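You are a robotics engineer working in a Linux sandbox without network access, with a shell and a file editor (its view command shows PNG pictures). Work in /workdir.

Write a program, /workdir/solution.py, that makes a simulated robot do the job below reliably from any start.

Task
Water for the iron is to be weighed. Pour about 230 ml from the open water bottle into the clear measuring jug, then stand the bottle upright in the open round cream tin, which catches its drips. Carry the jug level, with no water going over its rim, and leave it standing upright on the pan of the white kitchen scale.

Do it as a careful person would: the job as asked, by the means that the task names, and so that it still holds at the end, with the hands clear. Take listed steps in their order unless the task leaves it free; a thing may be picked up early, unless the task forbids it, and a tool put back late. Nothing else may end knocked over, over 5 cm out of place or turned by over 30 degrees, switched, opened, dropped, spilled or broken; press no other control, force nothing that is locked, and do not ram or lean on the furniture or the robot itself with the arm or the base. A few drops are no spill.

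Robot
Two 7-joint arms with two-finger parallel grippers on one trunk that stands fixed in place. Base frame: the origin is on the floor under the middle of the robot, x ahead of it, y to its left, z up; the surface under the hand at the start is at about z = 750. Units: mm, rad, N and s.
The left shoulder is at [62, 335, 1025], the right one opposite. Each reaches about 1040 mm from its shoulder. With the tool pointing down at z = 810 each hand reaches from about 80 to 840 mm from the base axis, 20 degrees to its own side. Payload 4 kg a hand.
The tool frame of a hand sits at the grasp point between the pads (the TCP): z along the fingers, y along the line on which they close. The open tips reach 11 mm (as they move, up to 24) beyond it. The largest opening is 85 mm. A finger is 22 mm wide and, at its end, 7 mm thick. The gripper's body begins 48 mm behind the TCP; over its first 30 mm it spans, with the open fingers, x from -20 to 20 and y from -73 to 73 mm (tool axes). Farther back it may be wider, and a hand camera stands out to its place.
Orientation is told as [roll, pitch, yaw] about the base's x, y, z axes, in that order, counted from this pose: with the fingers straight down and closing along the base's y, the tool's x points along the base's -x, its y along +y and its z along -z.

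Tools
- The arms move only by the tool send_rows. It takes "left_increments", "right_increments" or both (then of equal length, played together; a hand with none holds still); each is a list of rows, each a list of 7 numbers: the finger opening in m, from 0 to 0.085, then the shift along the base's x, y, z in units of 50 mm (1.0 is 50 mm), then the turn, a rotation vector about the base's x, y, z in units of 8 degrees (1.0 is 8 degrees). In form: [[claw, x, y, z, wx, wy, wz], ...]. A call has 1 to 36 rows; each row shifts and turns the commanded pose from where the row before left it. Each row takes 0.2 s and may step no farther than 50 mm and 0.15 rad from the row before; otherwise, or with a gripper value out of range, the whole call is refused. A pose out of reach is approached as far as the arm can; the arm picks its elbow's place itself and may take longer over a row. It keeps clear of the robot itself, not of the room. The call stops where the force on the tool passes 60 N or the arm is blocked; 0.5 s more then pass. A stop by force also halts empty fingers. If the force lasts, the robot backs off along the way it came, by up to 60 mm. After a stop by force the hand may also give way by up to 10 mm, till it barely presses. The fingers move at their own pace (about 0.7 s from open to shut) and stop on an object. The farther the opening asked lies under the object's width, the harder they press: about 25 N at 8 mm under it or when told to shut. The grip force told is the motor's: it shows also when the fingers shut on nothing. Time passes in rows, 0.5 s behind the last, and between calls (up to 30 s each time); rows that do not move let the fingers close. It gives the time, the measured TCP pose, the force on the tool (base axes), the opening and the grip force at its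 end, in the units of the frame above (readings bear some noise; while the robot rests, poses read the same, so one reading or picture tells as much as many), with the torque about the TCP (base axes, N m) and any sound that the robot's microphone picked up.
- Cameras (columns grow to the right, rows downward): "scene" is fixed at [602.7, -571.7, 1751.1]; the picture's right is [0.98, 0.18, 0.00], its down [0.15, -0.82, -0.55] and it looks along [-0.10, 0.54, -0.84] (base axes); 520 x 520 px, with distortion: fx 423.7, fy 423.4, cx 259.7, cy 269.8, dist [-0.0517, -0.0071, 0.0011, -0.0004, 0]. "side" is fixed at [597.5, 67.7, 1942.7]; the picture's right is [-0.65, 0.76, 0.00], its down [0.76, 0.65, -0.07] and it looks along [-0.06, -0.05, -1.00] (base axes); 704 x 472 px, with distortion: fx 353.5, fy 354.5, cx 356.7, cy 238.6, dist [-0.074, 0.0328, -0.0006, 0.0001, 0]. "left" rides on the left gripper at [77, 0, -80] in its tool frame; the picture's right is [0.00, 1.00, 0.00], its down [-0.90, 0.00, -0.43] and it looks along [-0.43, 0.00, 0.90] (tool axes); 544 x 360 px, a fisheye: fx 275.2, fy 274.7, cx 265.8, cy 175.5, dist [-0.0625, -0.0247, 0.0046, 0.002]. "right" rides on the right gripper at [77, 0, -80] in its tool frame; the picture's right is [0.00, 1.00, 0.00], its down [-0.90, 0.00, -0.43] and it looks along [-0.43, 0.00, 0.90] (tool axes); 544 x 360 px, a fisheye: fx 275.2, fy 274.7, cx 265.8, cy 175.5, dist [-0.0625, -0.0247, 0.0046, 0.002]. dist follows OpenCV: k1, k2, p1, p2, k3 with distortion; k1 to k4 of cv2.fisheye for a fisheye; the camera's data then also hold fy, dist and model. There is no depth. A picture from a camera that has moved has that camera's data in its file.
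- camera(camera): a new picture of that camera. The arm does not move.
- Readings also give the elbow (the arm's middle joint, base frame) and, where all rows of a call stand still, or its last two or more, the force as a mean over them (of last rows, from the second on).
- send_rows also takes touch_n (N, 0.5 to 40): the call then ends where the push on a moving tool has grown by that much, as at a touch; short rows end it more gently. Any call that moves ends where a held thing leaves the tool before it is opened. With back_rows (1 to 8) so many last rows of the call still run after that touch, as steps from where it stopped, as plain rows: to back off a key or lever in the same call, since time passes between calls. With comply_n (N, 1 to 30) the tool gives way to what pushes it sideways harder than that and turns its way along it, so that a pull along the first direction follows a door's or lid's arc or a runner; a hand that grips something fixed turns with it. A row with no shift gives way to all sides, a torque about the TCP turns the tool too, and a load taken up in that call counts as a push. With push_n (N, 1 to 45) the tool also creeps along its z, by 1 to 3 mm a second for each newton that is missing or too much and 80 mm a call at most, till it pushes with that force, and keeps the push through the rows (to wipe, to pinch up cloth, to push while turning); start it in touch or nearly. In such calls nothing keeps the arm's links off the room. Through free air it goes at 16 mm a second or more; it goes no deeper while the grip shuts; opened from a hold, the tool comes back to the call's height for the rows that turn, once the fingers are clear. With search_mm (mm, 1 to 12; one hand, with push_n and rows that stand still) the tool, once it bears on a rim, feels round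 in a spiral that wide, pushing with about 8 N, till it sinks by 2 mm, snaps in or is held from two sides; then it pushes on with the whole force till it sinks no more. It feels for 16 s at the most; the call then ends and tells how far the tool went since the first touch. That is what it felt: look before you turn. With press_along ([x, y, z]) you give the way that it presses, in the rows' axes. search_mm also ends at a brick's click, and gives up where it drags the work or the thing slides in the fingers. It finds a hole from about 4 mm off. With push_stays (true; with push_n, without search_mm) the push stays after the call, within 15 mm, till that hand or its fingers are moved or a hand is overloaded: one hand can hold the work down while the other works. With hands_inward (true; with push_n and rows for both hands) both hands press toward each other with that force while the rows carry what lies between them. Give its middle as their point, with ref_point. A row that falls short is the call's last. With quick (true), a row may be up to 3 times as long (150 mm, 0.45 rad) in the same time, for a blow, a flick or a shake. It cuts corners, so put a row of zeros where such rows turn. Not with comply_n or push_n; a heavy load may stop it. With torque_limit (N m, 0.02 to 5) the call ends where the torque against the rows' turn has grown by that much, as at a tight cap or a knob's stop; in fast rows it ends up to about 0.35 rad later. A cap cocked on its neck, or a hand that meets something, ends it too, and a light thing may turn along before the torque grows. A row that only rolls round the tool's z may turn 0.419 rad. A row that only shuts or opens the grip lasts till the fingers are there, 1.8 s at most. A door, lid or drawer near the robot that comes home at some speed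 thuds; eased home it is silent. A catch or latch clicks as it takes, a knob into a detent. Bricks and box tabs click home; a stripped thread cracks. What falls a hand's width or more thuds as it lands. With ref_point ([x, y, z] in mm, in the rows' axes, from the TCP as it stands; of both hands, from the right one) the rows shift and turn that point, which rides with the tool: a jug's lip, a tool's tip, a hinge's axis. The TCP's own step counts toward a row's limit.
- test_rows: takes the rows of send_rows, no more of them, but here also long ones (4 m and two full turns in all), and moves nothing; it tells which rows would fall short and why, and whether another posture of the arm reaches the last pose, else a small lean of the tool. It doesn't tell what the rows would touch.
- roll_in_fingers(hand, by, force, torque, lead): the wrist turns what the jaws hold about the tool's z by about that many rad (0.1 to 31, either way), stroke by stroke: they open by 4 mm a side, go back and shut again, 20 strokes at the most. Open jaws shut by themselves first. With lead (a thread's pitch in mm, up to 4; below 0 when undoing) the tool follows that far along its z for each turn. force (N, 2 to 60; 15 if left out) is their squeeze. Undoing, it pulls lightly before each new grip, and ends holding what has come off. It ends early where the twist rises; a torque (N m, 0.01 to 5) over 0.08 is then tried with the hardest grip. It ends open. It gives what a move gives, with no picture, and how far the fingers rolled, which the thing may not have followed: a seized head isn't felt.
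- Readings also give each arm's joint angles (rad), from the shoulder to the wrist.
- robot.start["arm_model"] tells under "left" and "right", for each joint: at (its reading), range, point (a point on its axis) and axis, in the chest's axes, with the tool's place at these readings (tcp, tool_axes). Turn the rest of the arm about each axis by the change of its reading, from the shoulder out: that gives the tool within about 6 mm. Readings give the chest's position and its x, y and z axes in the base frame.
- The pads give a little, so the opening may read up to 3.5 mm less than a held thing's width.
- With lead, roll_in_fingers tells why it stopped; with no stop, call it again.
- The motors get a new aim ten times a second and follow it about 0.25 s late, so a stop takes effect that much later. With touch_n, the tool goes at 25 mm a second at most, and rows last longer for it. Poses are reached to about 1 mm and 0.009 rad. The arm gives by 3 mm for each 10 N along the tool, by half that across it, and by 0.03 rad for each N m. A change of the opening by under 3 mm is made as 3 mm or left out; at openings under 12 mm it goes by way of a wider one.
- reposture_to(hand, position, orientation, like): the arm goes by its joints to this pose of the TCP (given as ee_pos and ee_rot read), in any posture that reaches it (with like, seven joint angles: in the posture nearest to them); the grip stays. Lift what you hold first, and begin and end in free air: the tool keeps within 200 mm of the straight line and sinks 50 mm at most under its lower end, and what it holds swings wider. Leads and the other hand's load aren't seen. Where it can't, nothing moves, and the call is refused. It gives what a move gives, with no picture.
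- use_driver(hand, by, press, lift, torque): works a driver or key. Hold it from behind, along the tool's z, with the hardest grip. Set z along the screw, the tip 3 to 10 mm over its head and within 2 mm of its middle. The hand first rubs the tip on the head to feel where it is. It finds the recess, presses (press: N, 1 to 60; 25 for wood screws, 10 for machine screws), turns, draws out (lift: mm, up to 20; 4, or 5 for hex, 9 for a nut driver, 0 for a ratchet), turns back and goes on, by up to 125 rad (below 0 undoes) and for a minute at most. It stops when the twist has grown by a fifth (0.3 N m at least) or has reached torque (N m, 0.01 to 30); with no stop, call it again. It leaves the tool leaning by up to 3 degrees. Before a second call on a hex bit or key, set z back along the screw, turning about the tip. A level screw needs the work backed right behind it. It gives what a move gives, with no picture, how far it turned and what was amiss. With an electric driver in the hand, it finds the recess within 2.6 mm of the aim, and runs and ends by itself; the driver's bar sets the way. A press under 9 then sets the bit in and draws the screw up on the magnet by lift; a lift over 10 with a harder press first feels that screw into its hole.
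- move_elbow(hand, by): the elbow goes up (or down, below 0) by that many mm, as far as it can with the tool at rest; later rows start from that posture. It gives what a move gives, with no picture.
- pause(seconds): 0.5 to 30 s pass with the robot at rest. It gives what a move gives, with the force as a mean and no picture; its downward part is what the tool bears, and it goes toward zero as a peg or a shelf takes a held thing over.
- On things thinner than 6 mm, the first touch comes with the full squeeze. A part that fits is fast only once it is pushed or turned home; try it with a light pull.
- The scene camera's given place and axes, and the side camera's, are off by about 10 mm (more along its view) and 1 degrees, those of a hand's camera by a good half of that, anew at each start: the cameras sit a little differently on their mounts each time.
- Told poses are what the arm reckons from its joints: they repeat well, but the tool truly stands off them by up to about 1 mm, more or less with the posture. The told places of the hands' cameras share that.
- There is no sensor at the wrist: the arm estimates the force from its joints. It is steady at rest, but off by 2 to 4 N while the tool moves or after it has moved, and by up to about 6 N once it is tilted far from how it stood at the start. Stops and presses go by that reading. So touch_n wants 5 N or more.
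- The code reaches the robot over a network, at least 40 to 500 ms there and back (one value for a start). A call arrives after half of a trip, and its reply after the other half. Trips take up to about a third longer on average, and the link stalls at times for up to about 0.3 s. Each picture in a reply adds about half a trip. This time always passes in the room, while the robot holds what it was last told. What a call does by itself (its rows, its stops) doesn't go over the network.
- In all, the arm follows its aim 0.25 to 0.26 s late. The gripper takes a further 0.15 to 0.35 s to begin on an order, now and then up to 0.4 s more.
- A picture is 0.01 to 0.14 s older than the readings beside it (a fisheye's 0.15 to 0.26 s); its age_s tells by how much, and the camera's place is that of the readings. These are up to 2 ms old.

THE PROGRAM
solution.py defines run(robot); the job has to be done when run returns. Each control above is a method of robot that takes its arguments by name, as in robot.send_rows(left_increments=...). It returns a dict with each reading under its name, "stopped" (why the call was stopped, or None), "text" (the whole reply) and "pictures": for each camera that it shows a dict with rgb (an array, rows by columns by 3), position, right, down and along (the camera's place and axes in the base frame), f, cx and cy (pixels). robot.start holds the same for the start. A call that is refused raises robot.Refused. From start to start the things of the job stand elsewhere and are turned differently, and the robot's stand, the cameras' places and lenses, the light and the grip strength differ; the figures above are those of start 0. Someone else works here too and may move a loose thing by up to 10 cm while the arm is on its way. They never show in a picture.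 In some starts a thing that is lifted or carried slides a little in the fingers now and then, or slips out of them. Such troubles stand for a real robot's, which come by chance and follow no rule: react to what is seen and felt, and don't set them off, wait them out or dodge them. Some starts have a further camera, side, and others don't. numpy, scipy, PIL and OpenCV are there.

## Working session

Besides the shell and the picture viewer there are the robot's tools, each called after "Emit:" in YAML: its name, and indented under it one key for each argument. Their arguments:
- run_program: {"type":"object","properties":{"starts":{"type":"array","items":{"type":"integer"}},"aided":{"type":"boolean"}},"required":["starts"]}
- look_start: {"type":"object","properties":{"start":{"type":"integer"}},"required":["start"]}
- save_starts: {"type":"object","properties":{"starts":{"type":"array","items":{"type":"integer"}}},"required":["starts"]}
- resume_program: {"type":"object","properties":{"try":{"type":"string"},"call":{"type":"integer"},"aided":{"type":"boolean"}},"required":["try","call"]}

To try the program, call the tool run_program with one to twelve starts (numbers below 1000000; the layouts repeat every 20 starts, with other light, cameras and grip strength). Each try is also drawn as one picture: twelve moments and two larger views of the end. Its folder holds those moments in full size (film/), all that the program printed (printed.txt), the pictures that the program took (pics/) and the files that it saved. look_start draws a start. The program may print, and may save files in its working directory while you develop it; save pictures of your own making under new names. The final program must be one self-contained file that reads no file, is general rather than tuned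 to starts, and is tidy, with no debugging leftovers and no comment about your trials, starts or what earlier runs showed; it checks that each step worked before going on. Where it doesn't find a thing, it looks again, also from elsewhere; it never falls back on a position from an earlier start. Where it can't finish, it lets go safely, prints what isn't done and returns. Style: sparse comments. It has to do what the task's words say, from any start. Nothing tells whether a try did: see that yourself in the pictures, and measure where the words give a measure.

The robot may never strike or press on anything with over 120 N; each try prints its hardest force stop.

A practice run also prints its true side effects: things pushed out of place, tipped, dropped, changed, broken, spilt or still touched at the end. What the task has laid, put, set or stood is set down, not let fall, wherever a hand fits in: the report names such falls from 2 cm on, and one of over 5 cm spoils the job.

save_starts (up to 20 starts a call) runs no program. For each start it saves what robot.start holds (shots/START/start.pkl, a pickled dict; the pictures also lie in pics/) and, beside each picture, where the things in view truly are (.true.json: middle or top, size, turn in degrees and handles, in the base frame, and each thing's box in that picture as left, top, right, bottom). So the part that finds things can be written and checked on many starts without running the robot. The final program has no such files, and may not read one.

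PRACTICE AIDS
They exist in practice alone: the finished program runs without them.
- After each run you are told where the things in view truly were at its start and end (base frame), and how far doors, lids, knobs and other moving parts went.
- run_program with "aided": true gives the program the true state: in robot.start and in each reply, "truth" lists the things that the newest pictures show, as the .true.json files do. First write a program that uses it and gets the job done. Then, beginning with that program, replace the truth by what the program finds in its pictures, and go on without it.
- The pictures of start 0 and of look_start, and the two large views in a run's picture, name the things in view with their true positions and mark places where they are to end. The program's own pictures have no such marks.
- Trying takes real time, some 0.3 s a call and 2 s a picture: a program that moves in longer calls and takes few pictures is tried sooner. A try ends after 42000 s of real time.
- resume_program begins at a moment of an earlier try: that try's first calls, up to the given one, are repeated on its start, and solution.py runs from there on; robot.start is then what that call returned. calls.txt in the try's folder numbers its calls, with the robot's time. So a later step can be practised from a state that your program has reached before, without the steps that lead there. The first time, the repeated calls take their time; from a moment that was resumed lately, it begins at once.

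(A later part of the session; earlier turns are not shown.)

```bash
cd /workdir/dev; cat src/60_job.py
```

```text
# The job

SURVEY = (('right', (420, -160), -10, 12, 380), ('left', (820, 130), 0, 38, 450), ('left', (520, 110), 50, 12, 400),
          ('left', (580, 40), 95, -30, 440), ('right', (540, -120), -90, 15, 390), ('right', (390, 80), -170, 8, 390),
          ('right', (420, 90), -250, 35, 430))
SECOND_SURVEY = (('right', (330, -60), -220, 20, 460), ('right', (560, -60), -160, 20, 460),
                 ('left', (700, 150), 100, -20, 480), ('left', (400, 160), 70, -10, 460))
TILTS = np.array([0, 15, 30, 45, 55, 65, 72, 79, 86, 93, 100.0])
LIP_HEIGHTS = np.array([245, 245, 240, 228, 212, 196, 186, 176, 168, 165, 165.0])
LIP_BACK = np.array([170, 140, 100, 55, 28, 20, 20, 20, 20, 20, 20.0])
ML_PER_DEGREE, TRICKLE = 21.0, 12.0
PINCH_DEPTH, CARRY_HEIGHT = 24.0, 42.0


class Job:
    def __init__(self, robot):
        self.rig = Rig(robot)
        self.room = Room(self.rig)
        self.places, self.held = self.room.places, self.room.held
        self.shots = []
        self.tipped, self.poured_tilt = None, 0.0
        self.onsets = []  # for each level reading, the tilt at which the flow would have begun
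        JUG.water = 0.0

    def survey(self):
        rig = self.rig
        for hand, xy, yaw, tilt, distance in SECOND_SURVEY if self.shots else SURVEY:
            pose = viewpoint(at(xy, TABLE + 50), rad(yaw), rad(tilt), distance)
            if hand in dict(self.shots) or not rig.reposture(hand, pose):
                rig.travel(hand, pose)
            self.shots.append((hand, rig.look(hand)))
        rig.travel('right', REST['right'])
        rig.mounts = calibrate(self.shots) or {}
        if not rig.mounts and len(self.shots) == len(SURVEY):
            raise Trouble('the cameras do not agree')
        for thing in (JUG, BOTTLE, TIN, SCALE):
            place = thing.find([view for _, view in self.shots])
            if place is None:
                raise Trouble(f'the {thing.name} is not to be seen')
            self.places[thing] = place

    def release(self, hand, distance):
        self.rig.grip(hand, OPEN)
        self.held[hand], self.room.load[hand] = None, np.empty((0, 4))
        self.rig.back_off(hand, distance)

    # The bottle in the left hand

    def bottle_grasp(self, yaw, back=0.0):
        R = sideways(yaw, DIP)
        return at(self.places[BOTTLE], TABLE + GRASP_HEIGHT + max(back - 70, 0) / 2) - back * R[:, 2], R

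    def take_bottle(self):
        rig, room = self.rig, self.room
        gaps = {yaw: room.gap('left', [self.bottle_grasp(yaw, back) for back in range(0, 151, 15)], [BOTTLE])
                for yaw in rad(np.arange(-130, 1, 7))}
        yaws = sorted((yaw for yaw in gaps if gaps[yaw] > 6), key=lambda yaw: 20 * abs(yaw - rad(-88)) - min(gaps[yaw], 35))
        yaw = room.choose('left', yaws, lambda yaw: (self.bottle_grasp(yaw, 150), [self.bottle_grasp(yaw)]))
        if yaw is None:
            raise Trouble('there is no room to take the bottle')
        room.go('left', self.bottle_grasp(yaw, 150))
        room.confirm(BOTTLE, [rig.look('left')])
        rig.through('left', [self.bottle_grasp(yaw, 70)], 25, ease=True)
        room.confirm(BOTTLE, [rig.look('left')])
        rig.through('left', [self.bottle_grasp(yaw, 55), self.bottle_grasp(yaw)], 14)
        rig.grip('left', BOTTLE_GRIP)
        ring = ring_in_hand(rig.look('left'), rig.pose('left'))
        offset = RING_OFFSET if ring is None else ring - HELD_RING
        if norm(offset - RING_OFFSET) > 15 or not rig.holds('left') or rig.width('left') > 66:
            raise Trouble('the bottle is not between the fingers', BOTTLE)
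        self.held['left'], self.ring_offset = BOTTLE, offset
        self.note_ring(HELD_RING)
        rig.shift('left', 25 * UP, 8, True)
        self.check_bottle(10)

    def note_ring(self, ring):
        self.ring = ring
        self.dip = np.clip(np.arctan2(-ring[2], ring[0]), DIP - rad(2), DIP + rad(12))
        self.axis = sideways(0, self.dip).T @ UP
        self.foot = (ring @ self.axis - RING_HEIGHT) * self.axis
        self.room.load['left'] = np.array([[*(self.foot + h * self.axis), r] for h, r in
                                           ((20, 32), (55, 32), (90, 32), (125, 32), (155, 26), (180, 18), (200, 16))])

    def check_bottle(self, most=16.0):
        """Follow the bottle if it slides in the fingers, by `most` at the most."""
        ring = ring_in_hand(self.rig.look('left'), self.rig.pose('left'))
        if not self.rig.holds('left'):
            raise Trouble('the bottle has slipped out of the hand')
        if ring is not None and norm(ring - self.ring_offset - self.ring) > 3.5:
            self.note_ring(ring - self.ring_offset)
        if norm(self.foot) > GRASP_HEIGHT + most:
            raise Trouble('the bottle is sliding out of the hand', BOTTLE)

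    def bottle_at(self, xy, height, yaw):
        """The tool pose that has the bottle upright with its foot `height` over the table."""
        R = sideways(yaw, self.dip)
        return at(xy, TABLE + height) - R @ self.foot, R

    # Pouring

    def pouring(self, yaw):
        """The tool pose as a function of the bottle's tilt, and how much higher than usual it is."""
        forward, upright, jug = heading(yaw), sideways(yaw, self.dip), self.places[JUG].copy()
        mouthward = np.cross(forward, UP)

        def pose(tilt, lift):
            Q = rot(forward * rad(tilt))
            lip = Q @ (upright @ (self.foot + BOTTLE_HEIGHT * self.axis) + 12 * mouthward)
            height, back = np.interp(tilt, TILTS, LIP_HEIGHTS) + lift, np.interp(tilt, TILTS, LIP_BACK)
            return at(jug, TABLE + height) - back * mouthward - lip, Q @ upright

        def clear(tilt, lift):
            return self.room.gap('left', [pose(tilt + d, lift) for d in (-4, 0, 4)], other_hand=False) > 8

        lifts = [next((lift for lift in range(0, 120, 3) if clear(tilt, lift)), 120) for tilt in TILTS]
        return lambda tilt: pose(tilt, np.interp(tilt, TILTS, lifts)), np.mean(lifts[6:]) + 0.2 * max(lifts)

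    def plan_pour(self):
        options = [(*self.pouring(yaw), yaw) for yaw in rad(np.arange(-135, -59, 5))]
        options = [option for option in options if self.rig.arms['left'].stretch(option[0](80)) > 300]
        options.sort(key=lambda option: option[1] + 35 * abs(option[2] - rad(-100)))
        for most in (98, 93):
            for tipped, _, yaw in options:
                if self.room.can_go('left', tipped(0), [tipped(tilt) for tilt in np.linspace(10, most, 10)]):
                    return tipped, yaw, most
        raise Trouble('the jug is out of reach for pouring')

    def place_gauge(self, yaw):
        """Give the right hand a low view of the jug, clear of the left hand's path."""
        room, path = self.room, self.room.balls('left', map(self.tipped, TILTS))
        poses = [(at(self.places[JUG], TABLE + 130) - 140 * heading(a), downward(a, rad(32)))
                 for a in yaw + rad(200 + np.array([0, -15, 15, -30, 30, -45, 45]))]
        poses = [pose for pose in poses
                 if min(room.gap('right', [pose]), gap_between(room.balls('right', [pose]), path)) > 20]
        pose = room.choose('right', poses, lambda pose: (pose,))
        if pose is None:
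            raise Trouble('there is no room to watch the jug')
        room.go('right', pose)

    def tilt(self):
        return np.degrees(np.arccos((self.rig.pose('left')[1] @ self.axis)[2]))

    def tip(self, tilt, step):
        tilts = np.linspace(self.tilt(), tilt, int(abs(tilt - self.tilt()) / step) + 2)[1:]
        self.rig.follow('left', between(self.rig.pose('left'), self.tipped(tilts[0]), 8, 0.08)
                        + [self.tipped(t) for t in tilts[1:]])

    def measure(self, gauge):
        """Read the level once the flow has died down; near the mark, several times for the ripples."""
        for seconds in (5, 4, 1.2, 0.9):
            self.rig.wait(seconds)
            water = gauge.read(self.rig.look('right'))
            if water is not None:
                self.onsets.append(self.poured_tilt - water / ML_PER_DEGREE)
            if self.onsets:
                JUG.water = ML_PER_DEGREE * (self.poured_tilt - np.median(self.onsets[-3:]))
            if JUG.water < TARGET_ML - 40:
                break

    def pour(self):
        rig, room = self.rig, self.room
        if not self.held['left']:
            self.take_bottle()
        room.watch('right', JUG)
        room.confirm(JUG, [rig.look('right')])
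        self.tipped, yaw, most = self.plan_pour()
        room.go('left', self.tipped(0))
        self.place_gauge(yaw)
        self.check_bottle()
        self.tip(50, 2.5)
        self.check_bottle()
        gauge = Gauge(rig.look('right'), self.places[JUG], self.poured_tilt == 0)
        self.tip(68, 1.5)
        gauge.check(rig.look('right'), True)
        if self.poured_tilt > 0:
            self.measure(gauge)
        self.poured_tilt = max(self.poured_tilt, 77)
        while JUG.water < TARGET_ML - 10:
            if self.poured_tilt >= (most - 0.5 if self.onsets else 88.5):
                raise Trouble(f'only about {JUG.water:.0f} ml are seen in the jug')
            self.check_bottle()
            step = np.clip((TARGET_ML - TRICKLE - JUG.water) / ML_PER_DEGREE, 0.15, 3)
            self.tip(min(self.poured_tilt + step, most), 0.4)
            self.poured_tilt = max(self.tilt(), self.poured_tilt + 0.1)
            self.measure(gauge)
        self.tip(0, 3)

    # The bottle into the tin

    def stand_bottle(self):
        rig, room = self.rig, self.room
        if not self.held['left'] and not self.bottle_in_tin():
            room.floor[BOTTLE] = 0.0
            self.take_bottle()
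        if self.held['left']:
            room.watch('right', TIN)
            room.confirm(TIN, [rig.look('right')])
            self.check_bottle()
            xy, yaw = self.tin_spot()
            room.go('left', self.bottle_at(xy, TIN_HEIGHT + 35, yaw))
            self.check_bottle(np.inf)
            room.confirm(TIN, [rig.look('right')])
            rig.through('left', [self.bottle_at(xy, TIN_HEIGHT + 15, yaw)], 10)
            if rig.lower('left', self.bottle_at(xy, TIN_FLOOR, yaw)[0][2]) > 25:
                rig.through('left', [self.bottle_at(xy, TIN_HEIGHT + 35, yaw)], 10)
                raise Trouble('the bottle does not go into the tin', TIN)
            self.places[BOTTLE], room.floor[BOTTLE] = xy, TIN_FLOOR
            self.release('left', 130)
        views = [rig.look('left'), rig.look('right')]
        room.confirm(TIN, views, 100)
        room.confirm(BOTTLE, views, 40)
        if not self.bottle_in_tin():
            raise Trouble('the bottle is not in the tin')
        room.rest('left')

    def bottle_in_tin(self):
        return norm((self.places[BOTTLE] - self.places[TIN])[:2]) < TIN_RADIUS - 20

    def tin_spot(self):
        """A reachable place in the tin, a little toward the hand, and the hand's yaw there."""
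        tin = at(self.places[TIN], 0)
        yaws = bearing(tin - self.rig.arms['left'].points[1]) + rad(np.array([0, -20, 20, -40]))
        spots = [(tin - nearer * heading(yaw), yaw) for nearer in (12, 35, 50) for yaw in yaws]
        spot = self.room.choose('left', spots, lambda s: (self.bottle_at(s[0], TIN_HEIGHT + 35, s[1]),
                                                          [self.bottle_at(s[0], 0, s[1])]))
        if spot is None:
            raise Trouble('the tin is out of reach')
        return spot

    # The jug onto the scale

    def jug_foot(self):
        return at(self.places[JUG], TABLE + self.room.floor[JUG])

    def pan(self):
        return at(self.places[SCALE] + PAN_OFFSET * heading(self.places[SCALE][2]), TABLE + SCALE_HEIGHT)

    def jug_grasp(self, angle, turn, back=0.0):
        """Fingers astride the jug's wall, at this angle from its handle."""
        angle += self.places[JUG][2]
        taper = np.arctan2(JUG_RIM - JUG_BASE, JUG_HEIGHT)
        R = rot(np.cross(UP, heading(angle)) * taper) @ downward(angle + turn)
        height = JUG_HEIGHT - PINCH_DEPTH
        return self.jug_foot() + height * UP + (jug_radius(height) - 1) * heading(angle) - back * R[:, 2], R

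    def take_jug(self):
        rig, room = self.rig, self.room
        carry = self.pan() - self.jug_foot()

        def effort(grasp):
            return norm(rotvec(self.jug_grasp(*grasp)[1] @ rig.pose('right')[1].T)) + 2 * abs(abs(grasp[0]) - np.pi / 2)

        def way(grasp):
            p, R = self.jug_grasp(*grasp)
            shifts = (0, CARRY_HEIGHT * UP, carry + 25 * UP, carry, carry + 150 * UP)
            return self.jug_grasp(*grasp, 150), [(p + shift, R) for shift in shifts]

        grasps = [(angle, turn) for angle in rad([90, -90, 70, -70, 108, -108]) for turn in rad([90, -90])]
        grasps = [grasp for grasp in grasps if room.gap('right', [self.jug_grasp(*grasp)], [JUG]) > 10]
        grasp = room.choose('right', sorted(grasps, key=effort), way)
        if grasp is None:
            raise Trouble('the jug is out of reach')
        room.go('right', self.jug_grasp(*grasp, 150))
        room.confirm(JUG, [rig.look('right')])
        rig.through('right', [self.jug_grasp(*grasp, 70)], 25, ease=True)
        room.confirm(JUG, [rig.look('right')])
        rig.through('right', [self.jug_grasp(*grasp)], 14)
        rig.grip('right', 0)
        if not 2 < rig.width('right') < 10:
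            raise Trouble('the jug is not between the fingers', JUG)
        self.held['right'], self.jug_offset = JUG, rig.pose('right')[0] - self.jug_foot()

    def carry_jug(self, xy, step):
        pose = at(xy, TABLE + CARRY_HEIGHT) + self.jug_offset, self.rig.pose('right')[1]
        self.rig.through('right', [pose], step, ease=True)
        if not self.rig.holds('right'):
            raise Trouble('the jug has slipped out of the hand')

    def note_jug(self):
        """Take the jug to be standing under the right hand."""
        self.places[JUG] = at(self.rig.pose('right')[0] - self.jug_offset, self.places[JUG][2])
        offset = at(self.places[JUG] - self.places[SCALE], 0) @ rot(UP * self.places[SCALE][2])
        self.room.floor[JUG] = SCALE_HEIGHT if (np.abs(offset[:2]) < [110, 85]).all() else 0.0

    def jug_on_pan(self):
        return self.room.floor[JUG] > 0 and norm((self.jug_foot() - self.pan())[:2]) < 18

    def weigh(self):
        rig, room = self.rig, self.room
        if not self.held['right'] and not self.jug_on_pan():
            room.watch('right', SCALE)
            room.confirm(SCALE, [rig.look('right')])
            self.take_jug()
            self.carry_jug(self.jug_foot(), 8)
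        if self.held['right']:
            for within in (120, 12):
                pan = self.pan()
                self.carry_jug(pan, 20)
                room.confirm(SCALE, [rig.look('right')], within)
                if norm(self.pan() - pan) < 7:
                    break
            self.note_jug()
            rig.lower('right', self.jug_foot()[2] + self.jug_offset[2])
            self.release('right', 170)
        view = rig.look('right')
        room.confirm(JUG, [view])
        room.confirm(SCALE, [view])
        if not self.jug_on_pan():
            raise Trouble('the jug is not on the pan')
        rig.shift('right', 60 * UP)

    # When something goes wrong

    def persist(self, step):
        trouble = None
        for _ in range(10):
            try:
                if trouble is not None:
                    self.recover(getattr(trouble, 'lost', None))
                return step()
            except (Trouble, self.rig.robot.Refused) as new:
                trouble = new
        raise trouble

    def recover(self, lost):
        """Right the bottle, clear the empty hands, and find what is lost."""
        rig, room = self.rig, self.room
        if self.held['left'] and self.rig.holds('left') and self.tipped and self.tilt() > 16:
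            self.tip(0, 3)
        for hand, thing in self.held.items():
            if thing and not self.rig.holds(hand):
                lost = thing
                p, R = rig.pose(hand)
                if thing is JUG:
                    self.note_jug()
                else:
                    self.places[BOTTLE] = at(p + R @ self.foot, 0)
                self.release(hand, 120)
            elif not thing and rig.pose(hand)[0][2] < TABLE + 200:
                self.release(hand, 100)
            if not self.held[hand] and rig.pose(hand)[0][2] < TABLE + 200:
                rig.shift(hand, (TABLE + 210 - rig.pose(hand)[0][2]) * UP)
        if lost is BOTTLE:
            self.put_bottle_back()
        if lost:
            room.search(lost)

    def let_go(self):
        """Stand down whatever is still held, and take the hands away."""
        for action in (lambda: self.recover(None), self.put_bottle_back, self.put_jug_down,
                       lambda: self.room.rest('left'), lambda: self.room.rest('right')):
            try:
                action()
            except (Trouble, self.rig.robot.Refused) as trouble:
                print(f'While letting go: {trouble}.')

    def put_bottle_back(self):
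        rig, room = self.rig, self.room
        if not self.held['left']:
            return
        p, R = rig.pose('left')
        foot, yaw = p + R @ self.foot, bearing(R[:, 2])
        if norm((foot - self.places[BOTTLE])[:2]) < 30:
            xy = at(foot, 0)
            rig.through('left', [self.bottle_at(xy, foot[2] - TABLE, yaw)], 10, 0.05)
        else:
            spots = [(self.places[BOTTLE] + shift, yaw + turn) for shift in ([0, 0, 0], [0, -90, 0], [90, -90, 0])
                     for turn in rad([0, -40, 40, -80])]
            spots = [(xy, yaw) for xy, yaw in spots if room.gap('left', [self.bottle_at(xy, 40, yaw)]) > 8]
            spot = room.choose('left', spots, lambda s: (self.bottle_at(s[0], 40, s[1]), [self.bottle_at(s[0], 0, s[1])]))
            if spot is None:
                raise Trouble('there is no place for the bottle, so it stays in the hand')
            xy, yaw = spot
            room.go('left', self.bottle_at(xy, 40, yaw))
        rig.lower('left', self.bottle_at(xy, 0, yaw)[0][2])
        self.places[BOTTLE] = xy
        self.release('left', 130)

    def put_jug_down(self):
        if self.held['right']:
            self.rig.lower('right', TABLE + self.jug_offset[2])
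            self.note_jug()
            self.release('right', 170)


def run(robot):
    job = Job(robot)
    steps = [('finding the things', job.survey), ('pouring the water', job.pour),
             ('standing the bottle in the tin', job.stand_bottle), ('putting the jug on the scale', job.weigh)]
    for i, (_, step) in enumerate(steps):
        try:
            job.persist(step)
        except (Trouble, robot.Refused) as trouble:
            job.let_go()
            print(f'Stopped: {trouble}. Not done: ' + '; '.join(words for words, _ in steps[i:]) + '.')
            return
    print(f'Done, with about {JUG.water:.0f} ml in the jug.')
```

```bash
cd /workdir/dev; cat src/30_things.py src/40_gauge.py
```

```text
# The things: their shapes, and finding them in pictures

JUG_HEIGHT, JUG_RIM, JUG_BASE, JUG_WALL, JUG_FLOOR = 145.0, 60.0, 48.5, 2.2, 3.5
TIN_HEIGHT, TIN_RADIUS, TIN_FLOOR = 85.0, 98.0, 4.0
BOTTLE_HEIGHT, BOTTLE_RADIUS, RING_HEIGHT, RING_RADIUS = 213.0, 32.0, 200.0, 15.4
SCALE_HEIGHT, PAN_OFFSET, BUTTON = 18.0, 18.0, np.array([-86.0, -55.0, 19.0])
WORKSPACE = (190, 1130, -380, 420)


def jug_radius(height):
    return JUG_BASE + (JUG_RIM - JUG_BASE) * height / JUG_HEIGHT


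def arc(radius, z, n, start=0.0, end=2 * np.pi, centre=(0, 0)):
    """A curve is an array of rows [point, tangent]."""
    a = start + (np.arange(n) + 0.5) / n * (end - start)
    return np.hstack([radius * heading(a) + at(centre, z), heading(a + np.pi / 2)])


def line(a, b, n):
    a, b = np.array(a, float), np.array(b, float)
    u = (np.arange(n)[:, None] + 0.5) / n
    return np.hstack([a + (b - a) * u, np.tile((b - a) / norm(b - a), (n, 1))])


def mirrored(*curves):
    half = np.vstack(curves)
    return np.vstack([half, half * [1, -1, 1, 1, -1, 1]])


def placed(curve, places):
    """A curve put on the table at each of the places [x, y, yaw]."""
    c, s = np.cos(places[:, 2:]), np.sin(places[:, 2:])
    x, y, z, u, v, w = curve.T
    points = np.stack([places[:, :1] + c * x - s * y, places[:, 1:2] + s * x + c * y, TABLE + z + 0 * c], -1)
    return points, np.stack([c * u - s * v, s * u + c * v, w + 0 * c], -1)


def flanks(view, places, heights, radii):
    """The two outlines of an upright cone as the camera sees them."""
    toward = view.place[:2] - places[:, :2]
    slope = (radii[-1] - radii[0]) / (heights[-1] - heights[0])
    at_camera = radii[0] + slope * (view.place[2] - TABLE - heights[0])
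    spread = np.arccos(np.clip(at_camera / norm(toward, axis=1), -1, 1))
    angles = np.arctan2(toward[:, 1], toward[:, 0])[:, None] + spread[:, None] * [-1, 1]
    outward = np.repeat(heading(angles), len(heights), 1)
    points = (places * [1, 1, 0])[:, None] + outward * np.tile(radii, 2)[:, None] \
        + UP * (TABLE + np.tile(heights, 2))[:, None]
    return points, UP + slope * outward


def peaks(score, count, apart):
    top = (score == cv2.dilate(score, np.ones((2 * apart + 1,) * 2))) & (score > 0)
    return sorted(map(tuple, np.argwhere(top)), key=lambda i: -score[i])[:count]


def climb(score, x, steps):
    """The nearest top of a function that rates many rows at once."""
    x, steps = np.array(x, float), np.array(steps, float)
    free = np.flatnonzero(steps)
    pattern = np.zeros((3 ** len(free), len(x)))
    pattern[:, free] = np.stack(np.meshgrid(*[[0, -1, 1]] * len(free)), -1).reshape(-1, len(free))
    for scale in (1, 0.5, 0.25, 0.1):
        for _ in range(8):
            best = score(x + pattern * steps * scale).argmax()
            if best == 0:
                break
            x = x + pattern[best] * steps * scale
    return x


class Thing:
    """Something that stands on the table at a place [x, y, yaw]."""
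    name, enough, turns = '', 0.0, False
    posts = ()  # upright cylinders that enclose it: (offset along the yaw, radius, height)

    def curves(self, view, places, rough):
        raise NotImplementedError

    def rate(self, view, places, rough):
        points, tangents = (np.concatenate(part, 1) for part in zip(*self.curves(view, places, rough)))
        return view.support(points, tangents, view.blur_for(places) if rough else 0.7).mean(1)

    def score(self, views, places, rough=False):
        return sum(self.rate(view, places, rough) for view in views)

    def guesses(self, views, box):
        cells = grid(box, 4.0, 0)
        score = np.array([self.score(views, row, True) for row in cells])
        return [cells[i] for i in peaks(score, 5, 3)]

    def refine(self, views, place):
        steps = np.array([2.0, 2.0, 0.03 * self.turns])
        place = climb(lambda x: self.score(views, x, True), place, steps)
        return climb(lambda x: self.score(views, x), place, steps / 2)

    def shown(self, view, place):
        points = np.concatenate([part[0] for part in self.curves(view, place[None], False)], 1)
        return float(view.sample(view.clear, points).mean())

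    def quality(self, views, place):
        """The evidence for the thing at this place, over the part of it that is in sight."""
        return float(self.score(views, place[None])[0]) / max(sum(self.shown(v, place) for v in views), 0.6)

    def find(self, views, near=None, reach=140):
        box = WORKSPACE if near is None else (near[0] - reach, near[0] + reach, near[1] - reach, near[1] + reach)
        guesses = self.guesses(views, box) + ([] if near is None else [near])
        found = [self.refine(views, guess) for guess in guesses]
        if not found:
            return None
        best = max(found, key=lambda place: self.score(views, place[None])[0])
        likely = len(views) > 2 or near is not None and norm((best - near)[:2]) < 9
        return best if self.quality(views, best) >= self.enough * (0.7 if likely else 1) else None


class Tin(Thing):
    name, enough = 'tin', 0.6
    posts = ((0, TIN_RADIUS, TIN_HEIGHT),)
    rim = arc(TIN_RADIUS - 0.7, TIN_HEIGHT, 72)
    foot = arc(TIN_RADIUS - 1.5, 2.0, 36)

    def curves(self, view, places, rough):
        return [placed(self.rim[::2 if rough else 1], places), placed(self.foot[::2 if rough else 1], places),
                flanks(view, places, np.linspace(10, 75, 4), np.full(4, TIN_RADIUS - 0.7))]


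class Jug(Thing):
    """The place is that of the jug's axis, and the yaw points to its handle."""
    name, enough, turns = 'jug', 0.45, True
    posts = ((0, JUG_RIM, JUG_HEIGHT), (-28, 42, JUG_HEIGHT), (70, 14, 138), (91, 14, 138))
    rim = arc(JUG_RIM - 1, JUG_HEIGHT, 36)
    outline = mirrored(arc(JUG_RIM - 1, JUG_HEIGHT, 26, 0, rad(143)), line((-47.5, 35.5, 145), (-67, 8, 144), 8),
                       line((62, 10, 135), (98, 10, 133), 5), line((98, 10, 125), (96, 10, 35), 6),
                       line((103, -9, 122), (103, 0, 122), 1))
    water = 0.0

    def curves(self, view, places, rough):
        heights = np.linspace(12, 135, 5 if rough else 12)
        sides = flanks(view, places, heights, jug_radius(heights) - 0.8)
        level = JUG_FLOOR + self.water / 7.3 if self.water > 60 else 2.0
        bottom = arc(jug_radius(level) - (JUG_WALL if self.water > 60 else 1), level, 24 if rough else 32)
        return [placed(self.rim if rough else self.outline, places), placed(bottom, places), sides]

    def refine(self, views, place):
        place = climb(lambda x: self.score(views, x, True), place, [2, 2, 0])
        turned = np.array([[place[0], place[1], yaw] for yaw in rad(np.arange(0, 360, 2.0))])
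        return climb(lambda x: self.score(views, x), turned[self.score(views, turned).argmax()], [1, 1, 0.02])


class Scale(Thing):
    """The yaw points away from the display."""
    name, enough, turns = 'scale', 0.7, True
    posts = ((-45, 108, SCALE_HEIGHT + 3), (45, 108, SCALE_HEIGHT + 3))
    outline = mirrored(line((-92, 85, 17), (92, 85, 17), 14), line((110, 0, 17), (110, 67, 17), 5),
                       line((-110, 0, 17), (-110, 67, 17), 5), arc(18, 17, 2, 0, np.pi / 2, (92, 67)),
                       arc(18, 17, 2, np.pi / 2, np.pi, (-92, 67)), line((-97, 0, 18), (-97, 29, 18), 4),
                       line((-75, 0, 18), (-75, 29, 18), 4), line((-97, 29, 18), (-75, 29, 18), 3))
    outline = np.vstack([outline, arc(8.5, 20, 12, centre=BUTTON)])

    def curves(self, view, places, rough):
        return [placed(self.outline, places)]

    def guesses(self, views, box):
        cells = grid(np.add(box, [-100, 100, -100, 100]), 2.5, TABLE + BUTTON[2])
        dark = 0
        for view in views:
            grey = view.sample(view.log.mean(2), cells)
            around = cv2.morphologyEx(grey, cv2.MORPH_CLOSE, cv2.getStructuringElement(cv2.MORPH_ELLIPSE, (11, 11)))
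            dark = dark + cv2.GaussianBlur(around - grey, (0, 0), 2) * view.sample(view.clear, cells)
        yaws = rad(np.arange(0, 360, 1.5))
        found = []
        for i in peaks(dark, 80, 3):
            places = cells[i] - BUTTON[0] * heading(yaws) - BUTTON[1] * heading(yaws + np.pi / 2)
            places[:, 2] = yaws
            score = self.score(views, places, True)
            found.append((score.max(), places[score.argmax()]))
        return [place for _, place in sorted(found, key=lambda f: -f[0])[:4]]


def yellowness(view, blur):
    key = ('yellow', blur)
    if key not in view.fields:
        r, g, b = np.moveaxis(view.log, 2, 0)
        yellow = np.clip((g - b - np.maximum(g - r, 0) - 0.5 * np.maximum(r - g - 0.25, 0) - 0.15) / 0.6, 0, 1)
        view.fields[key] = cv2.GaussianBlur(yellow, (0, 0), blur)
    return view.fields[key]


def ring_contrast(view, centres, axis, blur):
    """How much yellower the neck ring is than its surroundings, were it at these centres."""
    sight = view.place - centres
    front = sight - np.outer(sight @ axis, axis)
    distance = norm(front, axis=1)
    front /= distance[:, None]
    edge = np.arccos(np.minimum(RING_RADIUS / distance, 0.3))[:, None]
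    gap = np.clip(norm(sight, axis=1) * 1.6 * blur / view.focal[0], 0.6, 4.0)[:, None]

    def yellow(angles, radius, rise):
        outward = np.cos(angles)[..., None] * front[:, None] + np.sin(angles)[..., None] * np.cross(axis, front)[:, None]
        points = centres[:, None] + outward * radius[..., None] + axis * rise[..., None]
        return view.sample(yellowness(view, blur), points).mean(1)

    inside, wall = np.minimum(gap, 2.5), np.full_like(gap, RING_RADIUS)
    near, ends = edge * np.linspace(-0.9, 0.9, 13), edge * [-1, 1]
    lower = yellow(near, wall, inside - 2.5) - yellow(near, wall + 0.5 * gap, -gap - 2.5)
    sides = yellow(ends, wall - np.minimum(gap, 1.2), 0 * gap) - yellow(ends, wall + gap, 0 * gap)
    return 0.65 * lower + 0.35 * sides


class Bottle(Thing):
    name, enough = 'bottle', 0.36
    posts = ((0, BOTTLE_RADIUS, 150), (0, 24, 180), (0, 17, BOTTLE_HEIGHT))

    def curves(self, view, places, rough):
        shoulder = np.linspace(140, 185, 4)
        return [flanks(view, places, np.linspace(20, 115, 6), np.full(6, BOTTLE_RADIUS - 0.7)),
                flanks(view, places, shoulder, np.interp(shoulder, [140, 185], [28.5, 14.5])),
                placed(arc(RING_RADIUS, RING_HEIGHT, 8), places)]

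    def rate(self, view, places, rough):
        centres = places * [1, 1, 0] + UP * (TABLE + RING_HEIGHT)
        blur = view.blur_for(places) if rough else 0.7
        return ring_contrast(view, centres, UP, blur) + 0.5 * super().rate(view, places, rough)


JUG, BOTTLE, TIN, SCALE = Jug(), Bottle(), Tin(), Scale()



# The bottle in the hand, and the water in the jug

DIP, GRASP_HEIGHT, BOTTLE_GRIP = rad(22), 111.0, 50.5
HELD_AXIS = sideways(0, DIP).T @ UP
HELD_RING = (RING_HEIGHT - GRASP_HEIGHT) * HELD_AXIS
RING_OFFSET = np.array([0.0, 0.0, 9.0])  # the pads' middle lies beyond the TCP


def ring_in_hand(view, pose):
    """The held bottle's neck ring in tool axes; None if it isn't wholly seen."""
    p, R = pose
    frame = np.array([HELD_AXIS, [0, 1, 0], np.cross(HELD_AXIS, [0, 1, 0])])
    offsets = np.stack(np.meshgrid(np.arange(-36, 10, 2), np.arange(-10, 11, 2), np.arange(-20, 25, 2)), -1)

    def contrast(rings, blur):
        return ring_contrast(view, p + rings @ R.T, R @ HELD_AXIS, blur)

    rings = HELD_RING + offsets.reshape(-1, 3) @ frame
    ring = climb(lambda x: contrast(x, 4.5), rings[contrast(rings, 4.5).argmax()], [1, 1, 1])
    ring = climb(lambda x: contrast(x, 1.8), ring, [0.5, 0.5, 0.5])
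    return ring if contrast(ring[None], 1.8)[0] > 0.3 and view.project(p + R @ ring)[1] > 5 else None


class Gauge:
    """Reads the water in the jug from a low view: its wall is unrolled, and the level is a line across it."""
    heights = np.arange(-8, 75, 0.5)

    def __init__(self, view, place, is_empty):
        self.place = climb(lambda x: self.outline(view, x), place, [1, 1, 0])
        if norm(self.place - place) > 12:
            raise Trouble('the jug has been moved', JUG)
        toward = bearing(view.place - at(self.place, 0))
        angles = toward + rad(np.r_[np.linspace(-54, 54, 48), np.linspace(114, 246, 48)])
        radii = jug_radius(self.heights) - JUG_WALL
        self.wall = at(self.place, TABLE) + radii[:, None, None] * heading(angles) + self.heights[:, None, None] * UP
        self.check(view, True)
        self.dark = 0
        self.empty = view.sample(view.log, self.wall) if is_empty else 0

    @staticmethod
    def outline(view, places, blur=1.0):
        toward = view.place - places
        facing = np.c_[places[:, :2], np.arctan2(toward[:, 1], toward[:, 0])]
        heights = np.linspace(10, 110, 12)
        parts = [placed(arc(JUG_BASE - 1, 2.0, 16, -1.2, 1.2), facing),
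                 flanks(view, places, heights, jug_radius(heights) - 0.8)]
        return view.support(*(np.concatenate(part, 1) for part in zip(*parts)), blur).mean(1)

    def check(self, view, thoroughly=False):
        """Make sure that the jug's outline is still there and, if thoroughly, not plainer somewhere else."""
        least = 0.3
        if thoroughly:
            cells = grid(np.repeat(self.place[:2], 2) + [-110, 110, -110, 110], 2.5, 0)
            rough = np.array([self.outline(view, row, 1.8) for row in cells])
            rivals = [climb(lambda x: self.outline(view, x), cells[i], [1, 1, 0]) for i in peaks(rough, 3, 3)]
            least = max(least, 0.8 * self.outline(view, np.array([self.place, *rivals])).max())
        if self.outline(view, self.place[None])[0] < least:
            raise Trouble('the jug is not under the bottle', JUG)

    def steps(self, view):
        """How the blue and the brightness change going up the wall, on its near and its far side."""
        change = view.sample(view.log, self.wall) - self.empty
        kernel = np.array([-1, -2, -3, -3, -2, 0, 2, 3, 3, 2, 1])[:, None] / 11
        blue, bright = (np.tanh(cv2.blur(cv2.filter2D(a, -1, kernel), (5, 1)) / size)
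                        for a, size in ((change[..., 2] - change[..., 0], 0.04), (change.mean(2), 0.08)))
        return np.split(blue, 2, 1) + np.split(bright, 2, 1)

    def top(self, profile, around):
        """The middle of a profile's peak near a height."""
        close = np.abs(self.heights - around) <= 4
        weights = np.maximum(profile[close] - 0.6 * profile[close].max(), 1e-9)
        return np.average(self.heights[close], weights=weights)

    def read(self, view):
        """The water in ml; None while no level is plain to see."""
        self.check(view)
        near_blue, far_blue, near_bright, far_bright = self.steps(view)
        near, far = near_blue.mean(1), 0.5 * (np.abs(far_bright) - far_blue).mean(1)
        self.dark = self.dark - near_bright.mean(1)
        floor = self.top(self.dark, self.heights[np.where(self.heights < 9, self.dark, -np.inf).argmax()])
        both = np.where(self.heights > floor + 4, near + far, -np.inf)
        self.plain = both.max()
        if both.max() < 0.6:
            return None
        level = self.heights[both.argmax()]
        self.parts = floor, self.top(near, level), self.top(far, level)
        depth = (self.top(near, level) + self.top(far, level)) / 2 - floor
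        return np.pi * (jug_radius(JUG_FLOOR + depth / 2) - JUG_WALL) ** 2 * depth / 1000
```

```bash
cd /workdir/dev; cat devhook.py faults.py rep.py ih.py; ls ../runs | tail -20; tail -60 ../runs/015_start13/moves.txt
```

```text
import pickle, time, sys, traceback
np.set_printoptions(precision=1, suppress=True, linewidth=180)
LOG, CALLS, NOTES, JOBS = [], [], [], []
_call, _run, _init, _spot, _read, _check = Rig.call, run, Job.__init__, Room.spot, Gauge.read, Job.check_bottle
def _where(n=4):
    f = sys._getframe(2); names = []
    while f and len(names) < n:
        if f.f_code.co_name[0] not in '_<' and f.f_code.co_name not in ('run', 'call', 'play', 'follow', 'through'): names.append(f.f_code.co_name)
        f = f.f_back
    return '<'.join(names)
def note(s): CALLS.append('      # ' + s); NOTES.append(s)
def _dev_look(self, camera):
    pic = self.call('camera', camera=camera)['pictures'][camera]
    j = JOBS[-1]
    LOG.append(dict(tag='%d %s' % (len(LOG), _where(3)), cam=camera, pic=pic, mount=self.mounts.get(camera), tilt=round(j.tilt(), 1) if j.held['left'] else 0.,
                    places={t.name: p.copy() for t, p in j.places.items()}, floor={t.name: f for t, f in j.room.floor.items()},
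                    r={k: v for k, v in self.state.items() if k not in ('pictures', 'text', 'arm_model')}))
    return View(pic, self.mounts.get(camera))
def _dev_call(self, control, **a):
    r = _call(self, control, **a)
    if control != 'camera':
        h = a.get('hand') or ('right' if 'right_increments' in a else 'left')
        CALLS.append('%5.1f %s %-5s p%s q%s el%s F%s w%s/%s %s %s' % (r['t'], _where(2), h, np.round(r[h + '_ee_pos']).astype(int).tolist(), np.round(r[h + '_joint angles'], 1).tolist(), np.round(r[h + '_elbow']).astype(int).tolist(), r[h + '_force'], r[h + '_grip_width'], r[h + '_grip_force'], r['stopped'] or '', ' | '.join(l for l in r['text'].split('\n') if not l.startswith(('left_', 'right_', 't:', 'chest', 'truth')) and 'allow a turn' not in l)[:200]))
    return r
def _dev_init(self, robot): _init(self, robot); JOBS.append(self)
def _dev_spot(self, thing, views, reach=140):
    p = _spot(self, thing, views, reach); old = self.places[thing]
    V = [v.lowered(self.floor[thing]) for v in views]
    note('pic %d spot %s n%d %s q%.2f' % (len(LOG) - 1, thing.name, len(views), None if p is None else (p - old)[:2], thing.quality(V, old if p is None else p)))
    return p
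def _dev_read(self, view):
    r = _read(self, view); note('pic %d tilt %.1f read %.0f plain %.2f outline %.2f' % (len(LOG) - 1, JOBS[-1].poured_tilt, r or -1, self.plain, self.outline(view, self.place[None])[0])); return r
def _dev_check(self, *a):
    old = self.ring; _check(self, *a)
    if self.ring is not old: note('pic %d SLIDE %s' % (len(LOG) - 1, self.ring - old))
Rig.look, Rig.call, Job.__init__, Room.spot, Gauge.read, Job.check_bottle = _dev_look, _dev_call, _dev_init, _dev_spot, _dev_read, _dev_check
_tinit = Trouble.__init__
def _dev_trouble(self, words, lost=None): _tinit(self, words, lost); note('pic %d TROUBLE %s' % (len(LOG) - 1, words)); print('trouble:', words[:150])
Trouble.__init__ = _dev_trouble
def _display(job):
    if job.room.floor[JUG] > 0 and job.room.held['right'] is None:
        s = job.places[SCALE]
        pose = at(job.pan() - 125 * heading(s[2]), 1000), downward(s[2] + np.pi)
        for yaw in (0, 60, -60, 120, -120, 180):
            pose = viewpoint(at(s - 86 * heading(s[2]), 768), s[2] + np.pi + rad(yaw), rad(-12 * np.cos(rad(yaw))), 290)
            if job.room.gap('right', [pose]) > 15 and job.room.can_go('right', pose):
                job.room.go('right', pose); break
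        job.rig.look('right'); LOG[-1]['tag'] = 'disp'
def run(robot):
    try:
        _run(robot)
        try: _display(JOBS[-1])
        except Trouble as e: print('display', e)
    finally:
        pickle.dump(LOG, open('log.pkl', 'wb')); pickle.dump({k: v for k, v in robot.start.items()}, open('start.pkl', 'wb'))
        open('moves.txt', 'w').write('\n'.join(CALLS) + '\n'); open('notes.txt', 'w').write('\n'.join(NOTES) + '\n')


DONE = set()
def _once(k):
    if k in DONE: return False
    DONE.add(k); note('pic %d TROUBLE FAULT %s' % (len(LOG) - 1, k)); return True
_tb, _ts, _tj, _cj = Job.take_bottle, Job.tin_spot, Job.take_jug, Job.carry_jug
_rng = np.random.default_rng()
def _d(a): return a * heading(_rng.uniform(0, 6.28))
def _f_tb(self):
    if _once('bottle'): self.places[BOTTLE] = self.places[BOTTLE] + [45, 55, 0]
    _tb(self)
def _f_ts(self):
    if _once('tin'): self.places[TIN] = self.places[TIN] + [-60, -60, 0]
    return _ts(self)
def _f_tj(self):
    if _once('jug'): self.places[JUG] = self.places[JUG] + _d(75)
    _tj(self)
    if 'drop' in DONE and _once('scale'): self.places[SCALE] = self.places[SCALE] + _d(90)
def _f_cj(self, xy, step):
    _cj(self, xy, step)
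    if _once('drop'):
        self.rig.grip('right', 30); self.rig.grip('right', 30); self.rig.opening['right'] = 0.
        if not self.rig.holds('right'): raise Trouble('the jug has slipped out of the hand')
Job.take_bottle, Job.tin_spot, Job.take_jug, Job.carry_jug = _f_tb, _f_ts, _f_tj, _f_cj
"""rep.py PREFIX... : compact report of dev runs; display crops to v/d.png"""
exec(open('/workdir/dev/tlib.py').read())
import re
ims=[];lab=[]
for pre in sys.argv[1:]:
  for d in sorted(glob.glob(f'/workdir/runs/{pre}*'),key=lambda d:(d.split('_start')[0],int(d.split('start')[-1]))):
    if not os.path.exists(d+'/log.pkl'): continue
    L=pickle.load(open(d+'/log.pkl','rb')); N=open(d+'/notes.txt').read().split('\n'); o=[]
    for n in N:
        m=re.match(r'pic (\d+) spot (\w+) n(\d) (.*) q(.*)',n)
        if m:
            dd=None if m[4]=='None' else norm([float(x) for x in m[4].strip('[]').split()]); o.append('%s%s%s:%s/%s'%(m[1],m[2][0],'' if m[3]=='1' else m[3],'X' if dd is None else '%.0f'%dd,m[5].lstrip('0')))
        m=re.match(r'pic (\d+) tilt (\S+) read (\S+) plain (\S+) outline (\S+)',n)
        if m: o.append('%s°%s(%s,%s)'%(m[2],m[3],m[4].lstrip('0'),m[5].lstrip('0')))
        if 'SLIDE' in n or 'TROUBLE' in n: o.append(re.sub(r' +',' ',n[4:])[:90])
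    mv=open(d+'/moves.txt').read()
    F=[float(x) for x in re.findall(r'left .* w5\d\.\d/(\S+)',mv)]; el=[int(x) for x in re.findall(r'el\[-?\d+, -?\d+, (\d+)\]',mv)]
    print(os.path.basename(d),' '.join(o),'| grip %.0f-%.0f elbow %d'%(min(F or [0]),max(F or [0]),min(el)))
    if L[-1]['tag']=='disp':
        l=L[-1]; v=View(l['pic'],l['mount']); s=l['places']['scale']
        u,w=np.meshgrid(np.arange(40,-40,-.4),np.arange(-68,-104,-.4))
        im=v.sample(v.rgb,at(s,768)+w[...,None]*heading(s[2])+u[...,None]*heading(s[2]+np.pi/2))[:,:,::-1]
        ims.append(np.vstack([np.zeros((18,200,3),np.uint8),cv2.normalize(im.copy(),None,0,255,cv2.NORM_MINMAX)])); lab.append(os.path.basename(d).replace('start','')+' '+''.join(re.findall(r'about (\d+)',open(d+'/printed.txt').read())))
if ims: mont(ims,min(6,len(ims)),'/workdir/v/d.png',1.0,lab)
exec(open('/workdir/dev/tlib.py').read())
ims=[];lab=[]
for d,n in [('014_start6',39),('014_start6',40),('014_start14',40),('014_start18',35),('014_start14',41),('014_start14',42)]:
    L=pickle.load(open(f'/workdir/runs/{d}/log.pkl','rb'))
    l=L[n]; v=View(l['pic'],l['mount']).lowered(l['floor']['jug']); t=truth([l]).get('jug'); p=JUG.find([v],l['places']['jug']) if n!=41 else None
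    print(d,n,err(p,t),err(l['places']['jug'],t))
    ims.append(draw(v,[(JUG,p,(0,0,255))],1)); lab.append(d+' %d'%n)
mont(ims,3,'/workdir/v/a.png',1.0,lab)
012_start4
012_start5
012_start6
012_start7
013_start10
013_start11
013_start12
013_start6
013_start8
013_start9
014_start13
014_start14
014_start15
014_start16
014_start17
014_start18
014_start19
014_start6
015_start13
015_start19
184.2 go<watch right p[306, -261, 1117] q[0.0, -0.2, -0.0, 1.9, -0.2, 1.4, -2.1] el[-43, -338, 1433] F[0.1, 1.6, -1.2] w85.3/0.1  
      # pic 46 spot scale n1 [-0.8 -1.4] q1.51
187.9 go<take_jug right p[380, 95, 1021] q[0.7, 0.6, -0.5, 1.2, 0.3, 1.3, -2.5] el[233, -195, 1384] F[-0.1, 0.4, -0.7] w85.3/0.0  
      # pic 47 spot jug n1 [-1.2 -2.5] q0.92
190.7 take_jug<weigh right p[384, 95, 941] q[0.7, 0.6, -0.5, 1.4, 0.4, 1.1, -2.5] el[254, -182, 1368] F[0.2, -1.2, 0.5] w85.3/0.2  
      # pic 48 spot jug n1 [-1.1  3.1] q0.70
192.8 take_jug<weigh right p[388, 100, 870] q[0.7, 0.7, -0.4, 1.5, 0.4, 1.0, -2.5] el[274, -158, 1344] F[0.0, -0.9, 0.0] w85.3/0.0  
195.4 grip<take_jug right p[388, 100, 870] q[0.7, 0.7, -0.4, 1.5, 0.4, 1.0, -2.5] el[274, -158, 1344] F[-0.1, -0.7, -0.6] w4.8/40.1  
197.8 carry_jug<weigh right p[388, 100, 913] q[0.7, 0.7, -0.4, 1.4, 0.4, 1.1, -2.5] el[265, -171, 1356] F[1.1, 0.2, -4.6] w4.8/40.0  
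      # pic 48 TROUBLE FAULT drop
199.7 grip<weigh right p[388, 100, 913] q[0.7, 0.7, -0.4, 1.4, 0.4, 1.1, -2.5] el[265, -171, 1356] F[0.1, 1.4, 0.4] w29.9/0.1  
201.1 grip<weigh right p[388, 100, 913] q[0.7, 0.7, -0.4, 1.4, 0.4, 1.1, -2.5] el[265, -171, 1356] F[0.2, 1.3, 0.3] w29.9/0.1  
      # pic 48 TROUBLE the jug has slipped out of the hand
203.1 grip<release right p[388, 100, 913] q[0.7, 0.7, -0.4, 1.4, 0.4, 1.1, -2.5] el[265, -171, 1356] F[0.1, 1.3, 0.5] w85.3/0.1  
205.4 shift<back_off right p[380, 98, 1033] q[0.7, 0.6, -0.5, 1.2, 0.3, 1.4, -2.5] el[235, -195, 1383] F[-0.1, 0.5, -2.2] w85.3/0.1  
207.7 go<watch right p[471, 12, 1115] q[0.3, 0.5, -0.5, 1.0, 0.1, 1.6, -2.1] el[266, -274, 1387] F[0.3, 0.2, 0.2] w85.3/0.1  
209.9 go<watch right p[390, 22, 1116] q[0.5, 0.3, -0.4, 1.4, 0.1, 1.3, -3.0] el[160, -285, 1431] F[1.7, 0.2, -0.4] w85.3/0.0  
      # pic 50 spot jug n2 [-8.6 -0.2] q0.72
213.4 go<watch right p[308, -264, 1116] q[0.0, -0.2, 0.0, 1.9, -0.2, 1.4, -2.1] el[-41, -340, 1433] F[0.2, 0.8, 0.2] w85.3/0.1  
      # pic 51 spot scale n1 [0.6 0.5] q1.49
216.5 go<take_jug right p[368, 97, 1021] q[0.7, 0.5, -0.5, 1.3, 0.3, 1.3, -2.5] el[227, -195, 1386] F[-0.4, -1.0, -0.5] w85.3/0.1  
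      # pic 52 spot jug n1 [-1.5 -0.4] q0.83
218.5 take_jug<weigh right p[373, 97, 941] q[0.7, 0.6, -0.5, 1.4, 0.3, 1.1, -2.5] el[247, -181, 1371] F[-0.2, 1.0, 1.5] w85.3/0.0  
      # pic 53 spot jug n1 [ 0.4 -1. ] q0.63
220.7 take_jug<weigh right p[378, 98, 871] q[0.7, 0.7, -0.4, 1.5, 0.4, 1.0, -2.6] el[268, -160, 1349] F[0.5, 0.0, 0.3] w85.3/0.0  
223.0 grip<take_jug right p[378, 98, 872] q[0.7, 0.7, -0.4, 1.5, 0.4, 1.0, -2.6] el[267, -158, 1348] F[0.5, -0.2, 0.1] w3.7/38.6  
      # pic 53 TROUBLE FAULT scale
225.4 carry_jug<weigh right p[378, 98, 914] q[0.7, 0.6, -0.4, 1.5, 0.4, 1.1, -2.5] el[255, -171, 1362] F[-0.1, -0.5, -6.0] w3.7/38.5  
231.8 carry_jug<weigh right p[244, -225, 917] q[0.1, -0.1, -0.4, 2.4, -0.0, 0.7, -1.8] el[11, -342, 1443] F[-0.5, 5.4, 8.5] w5.1/39.8  
      # pic 54 spot scale n1 [77.9 34.2] q0.88
234.2 carry_jug<weigh right p[319, -196, 918] q[0.1, 0.1, -0.4, 2.2, 0.1, 0.7, -1.9] el[100, -330, 1444] F[-6.7, -2.2, 20.3] w5.1/40.0  
      # pic 55 spot scale n1 [-0.5  0.7] q1.07
235.6 lower<weigh right p[321, -196, 922] q[0.1, 0.1, -0.4, 2.2, 0.1, 0.7, -1.9] el[95, -331, 1444] F[-0.3, 0.1, 5.1] w4.4/38.5 stopped in row 2 (right hand): the force on the tool changed by as much as was asked; the commanded pose now lies on the row's line, as far along as the tool got stopped in row 2 (right hand): the force on the tool changed by as much as was asked; the commanded pose now lies on the row's line, as far along as the tool got
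236.6 lower<weigh right p[319, -195, 921] q[0.2, 0.1, -0.4, 2.2, 0.1, 0.7, -1.9] el[98, -330, 1444] F[-0.2, -0.6, 9.7] w4.8/39.2  
239.6 grip<release right p[319, -196, 923] q[0.2, 0.1, -0.4, 2.2, 0.1, 0.7, -1.9] el[93, -331, 1444] F[0.6, 0.3, -1.3] w85.3/0.0  
242.4 shift<back_off right p[298, -201, 1085] q[0.1, -0.2, -0.3, 1.9, -0.0, 1.3, -1.7] el[-4, -343, 1441] F[-0.1, 0.1, -1.7] w85.3/0.0  
      # pic 56 spot jug n1 [-33.9  77.4] q0.71
      # pic 56 TROUBLE the jug is not where it was
244.8 go<watch right p[401, -283, 1116] q[-0.1, 0.1, -0.0, 1.5, -0.2, 1.6, -1.2] el[106, -340, 1443] F[-0.3, 0.6, 0.1] w85.3/0.1  
247.8 go<watch right p[322, -273, 1115] q[-0.1, -0.2, -0.1, 1.8, -0.2, 1.4, -2.0] el[-26, -325, 1437] F[0.5, 1.6, -0.4] w85.3/0.0  
      # pic 58 spot jug n2 [-33.5  77.1] q0.77
249.2 go<watch right p[304, -271, 1115] q[-0.1, -0.3, -0.1, 1.9, -0.2, 1.4, -2.0] el[-45, -322, 1432] F[0.2, -0.3, -0.4] w85.3/0.0  
      # pic 59 spot scale n1 [ 0.5 -1.3] q1.14
252.3 go<take_jug right p[276, -122, 1040] q[0.2, -0.0, -0.6, 1.9, 0.0, 1.2, -2.1] el[42, -340, 1445] F[-0.9, 0.1, 0.5] w85.3/0.0  
      # pic 60 spot jug n1 [-1.1 -1. ] q0.73
255.1 take_jug<weigh right p[279, -120, 959] q[0.2, 0.1, -0.6, 2.1, 0.1, 0.9, -2.2] el[93, -329, 1444] F[-0.5, 0.1, 0.4] w85.3/0.1  
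      # pic 61 spot jug n1 [0.7 4.2] q0.54
257.2 take_jug<weigh right p[286, -115, 889] q[0.3, 0.3, -0.6, 2.2, 0.3, 0.7, -2.4] el[159, -303, 1433] F[0.6, 0.0, 0.7] w85.3/0.1  
259.6 grip<take_jug right p[286, -115, 889] q[0.3, 0.3, -0.6, 2.2, 0.3, 0.7, -2.4] el[159, -303, 1433] F[1.4, -0.9, 0.8] w4.8/39.9  
261.4 carry_jug<weigh right p[286, -115, 913] q[0.3, 0.2, -0.6, 2.2, 0.2, 0.7, -2.3] el[137, -313, 1438] F[-1.3, 1.0, -5.1] w4.8/40.1  
263.3 carry_jug<weigh right p[322, -194, 913] q[0.0, 0.1, -0.5, 2.2, 0.1, 0.7, -1.9] el[117, -334, 1442] F[-0.1, 1.0, -4.2] w4.8/40.0  
      # pic 62 spot scale n1 [0.1 0.6] q1.17
266.4 lower<weigh right p[322, -194, 889] q[0.1, 0.2, -0.5, 2.3, 0.2, 0.6, -2.0] el[141, -330, 1438] F[-1.1, 0.8, -0.9] w4.8/39.8 stopped in row 11 (right hand): the force on the tool changed by as much as was asked; the commanded pose now lies on the row's line, as far along as the tool got stopped in row 11 (right hand): the force on the tool changed by as much as was asked; the commanded pose now lies on the row's line, as far along as the tool got
267.4 lower<weigh right p[321, -194, 889] q[0.1, 0.2, -0.5, 2.3, 0.2, 0.6, -2.0] el[139, -330, 1438] F[-0.2, 0.7, 3.1] w4.8/40.0  
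270.0 grip<release right p[321, -194, 889] q[0.1, 0.2, -0.5, 2.3, 0.2, 0.6, -2.0] el[139, -330, 1438] F[-1.6, 0.6, -0.2] w85.3/0.0  
272.8 shift<back_off right p[307, -198, 1057] q[-0.0, -0.1, -0.4, 1.9, -0.0, 1.2, -1.7] el[9, -336, 1442] F[0.2, -0.2, -1.0] w85.3/0.1  
      # pic 63 spot jug n1 [-1.6  0. ] q0.74
      # pic 63 spot scale n1 [-0.2  0.2] q1.32
274.2 shift<weigh right p[308, -198, 1117] q[-0.0, -0.1, -0.4, 1.7, -0.0, 1.4, -1.7] el[-2, -336, 1441] F[-0.7, 0.6, -1.7] w85.3/0.1  
277.1 go right p[184, -180, 944] q[0.3, -0.4, -1.0, 2.5, 0.2, 0.7, -1.4] el[-103, -386, 1409] F[-0.4, -0.6, 1.6] w85.3/0.2  
```

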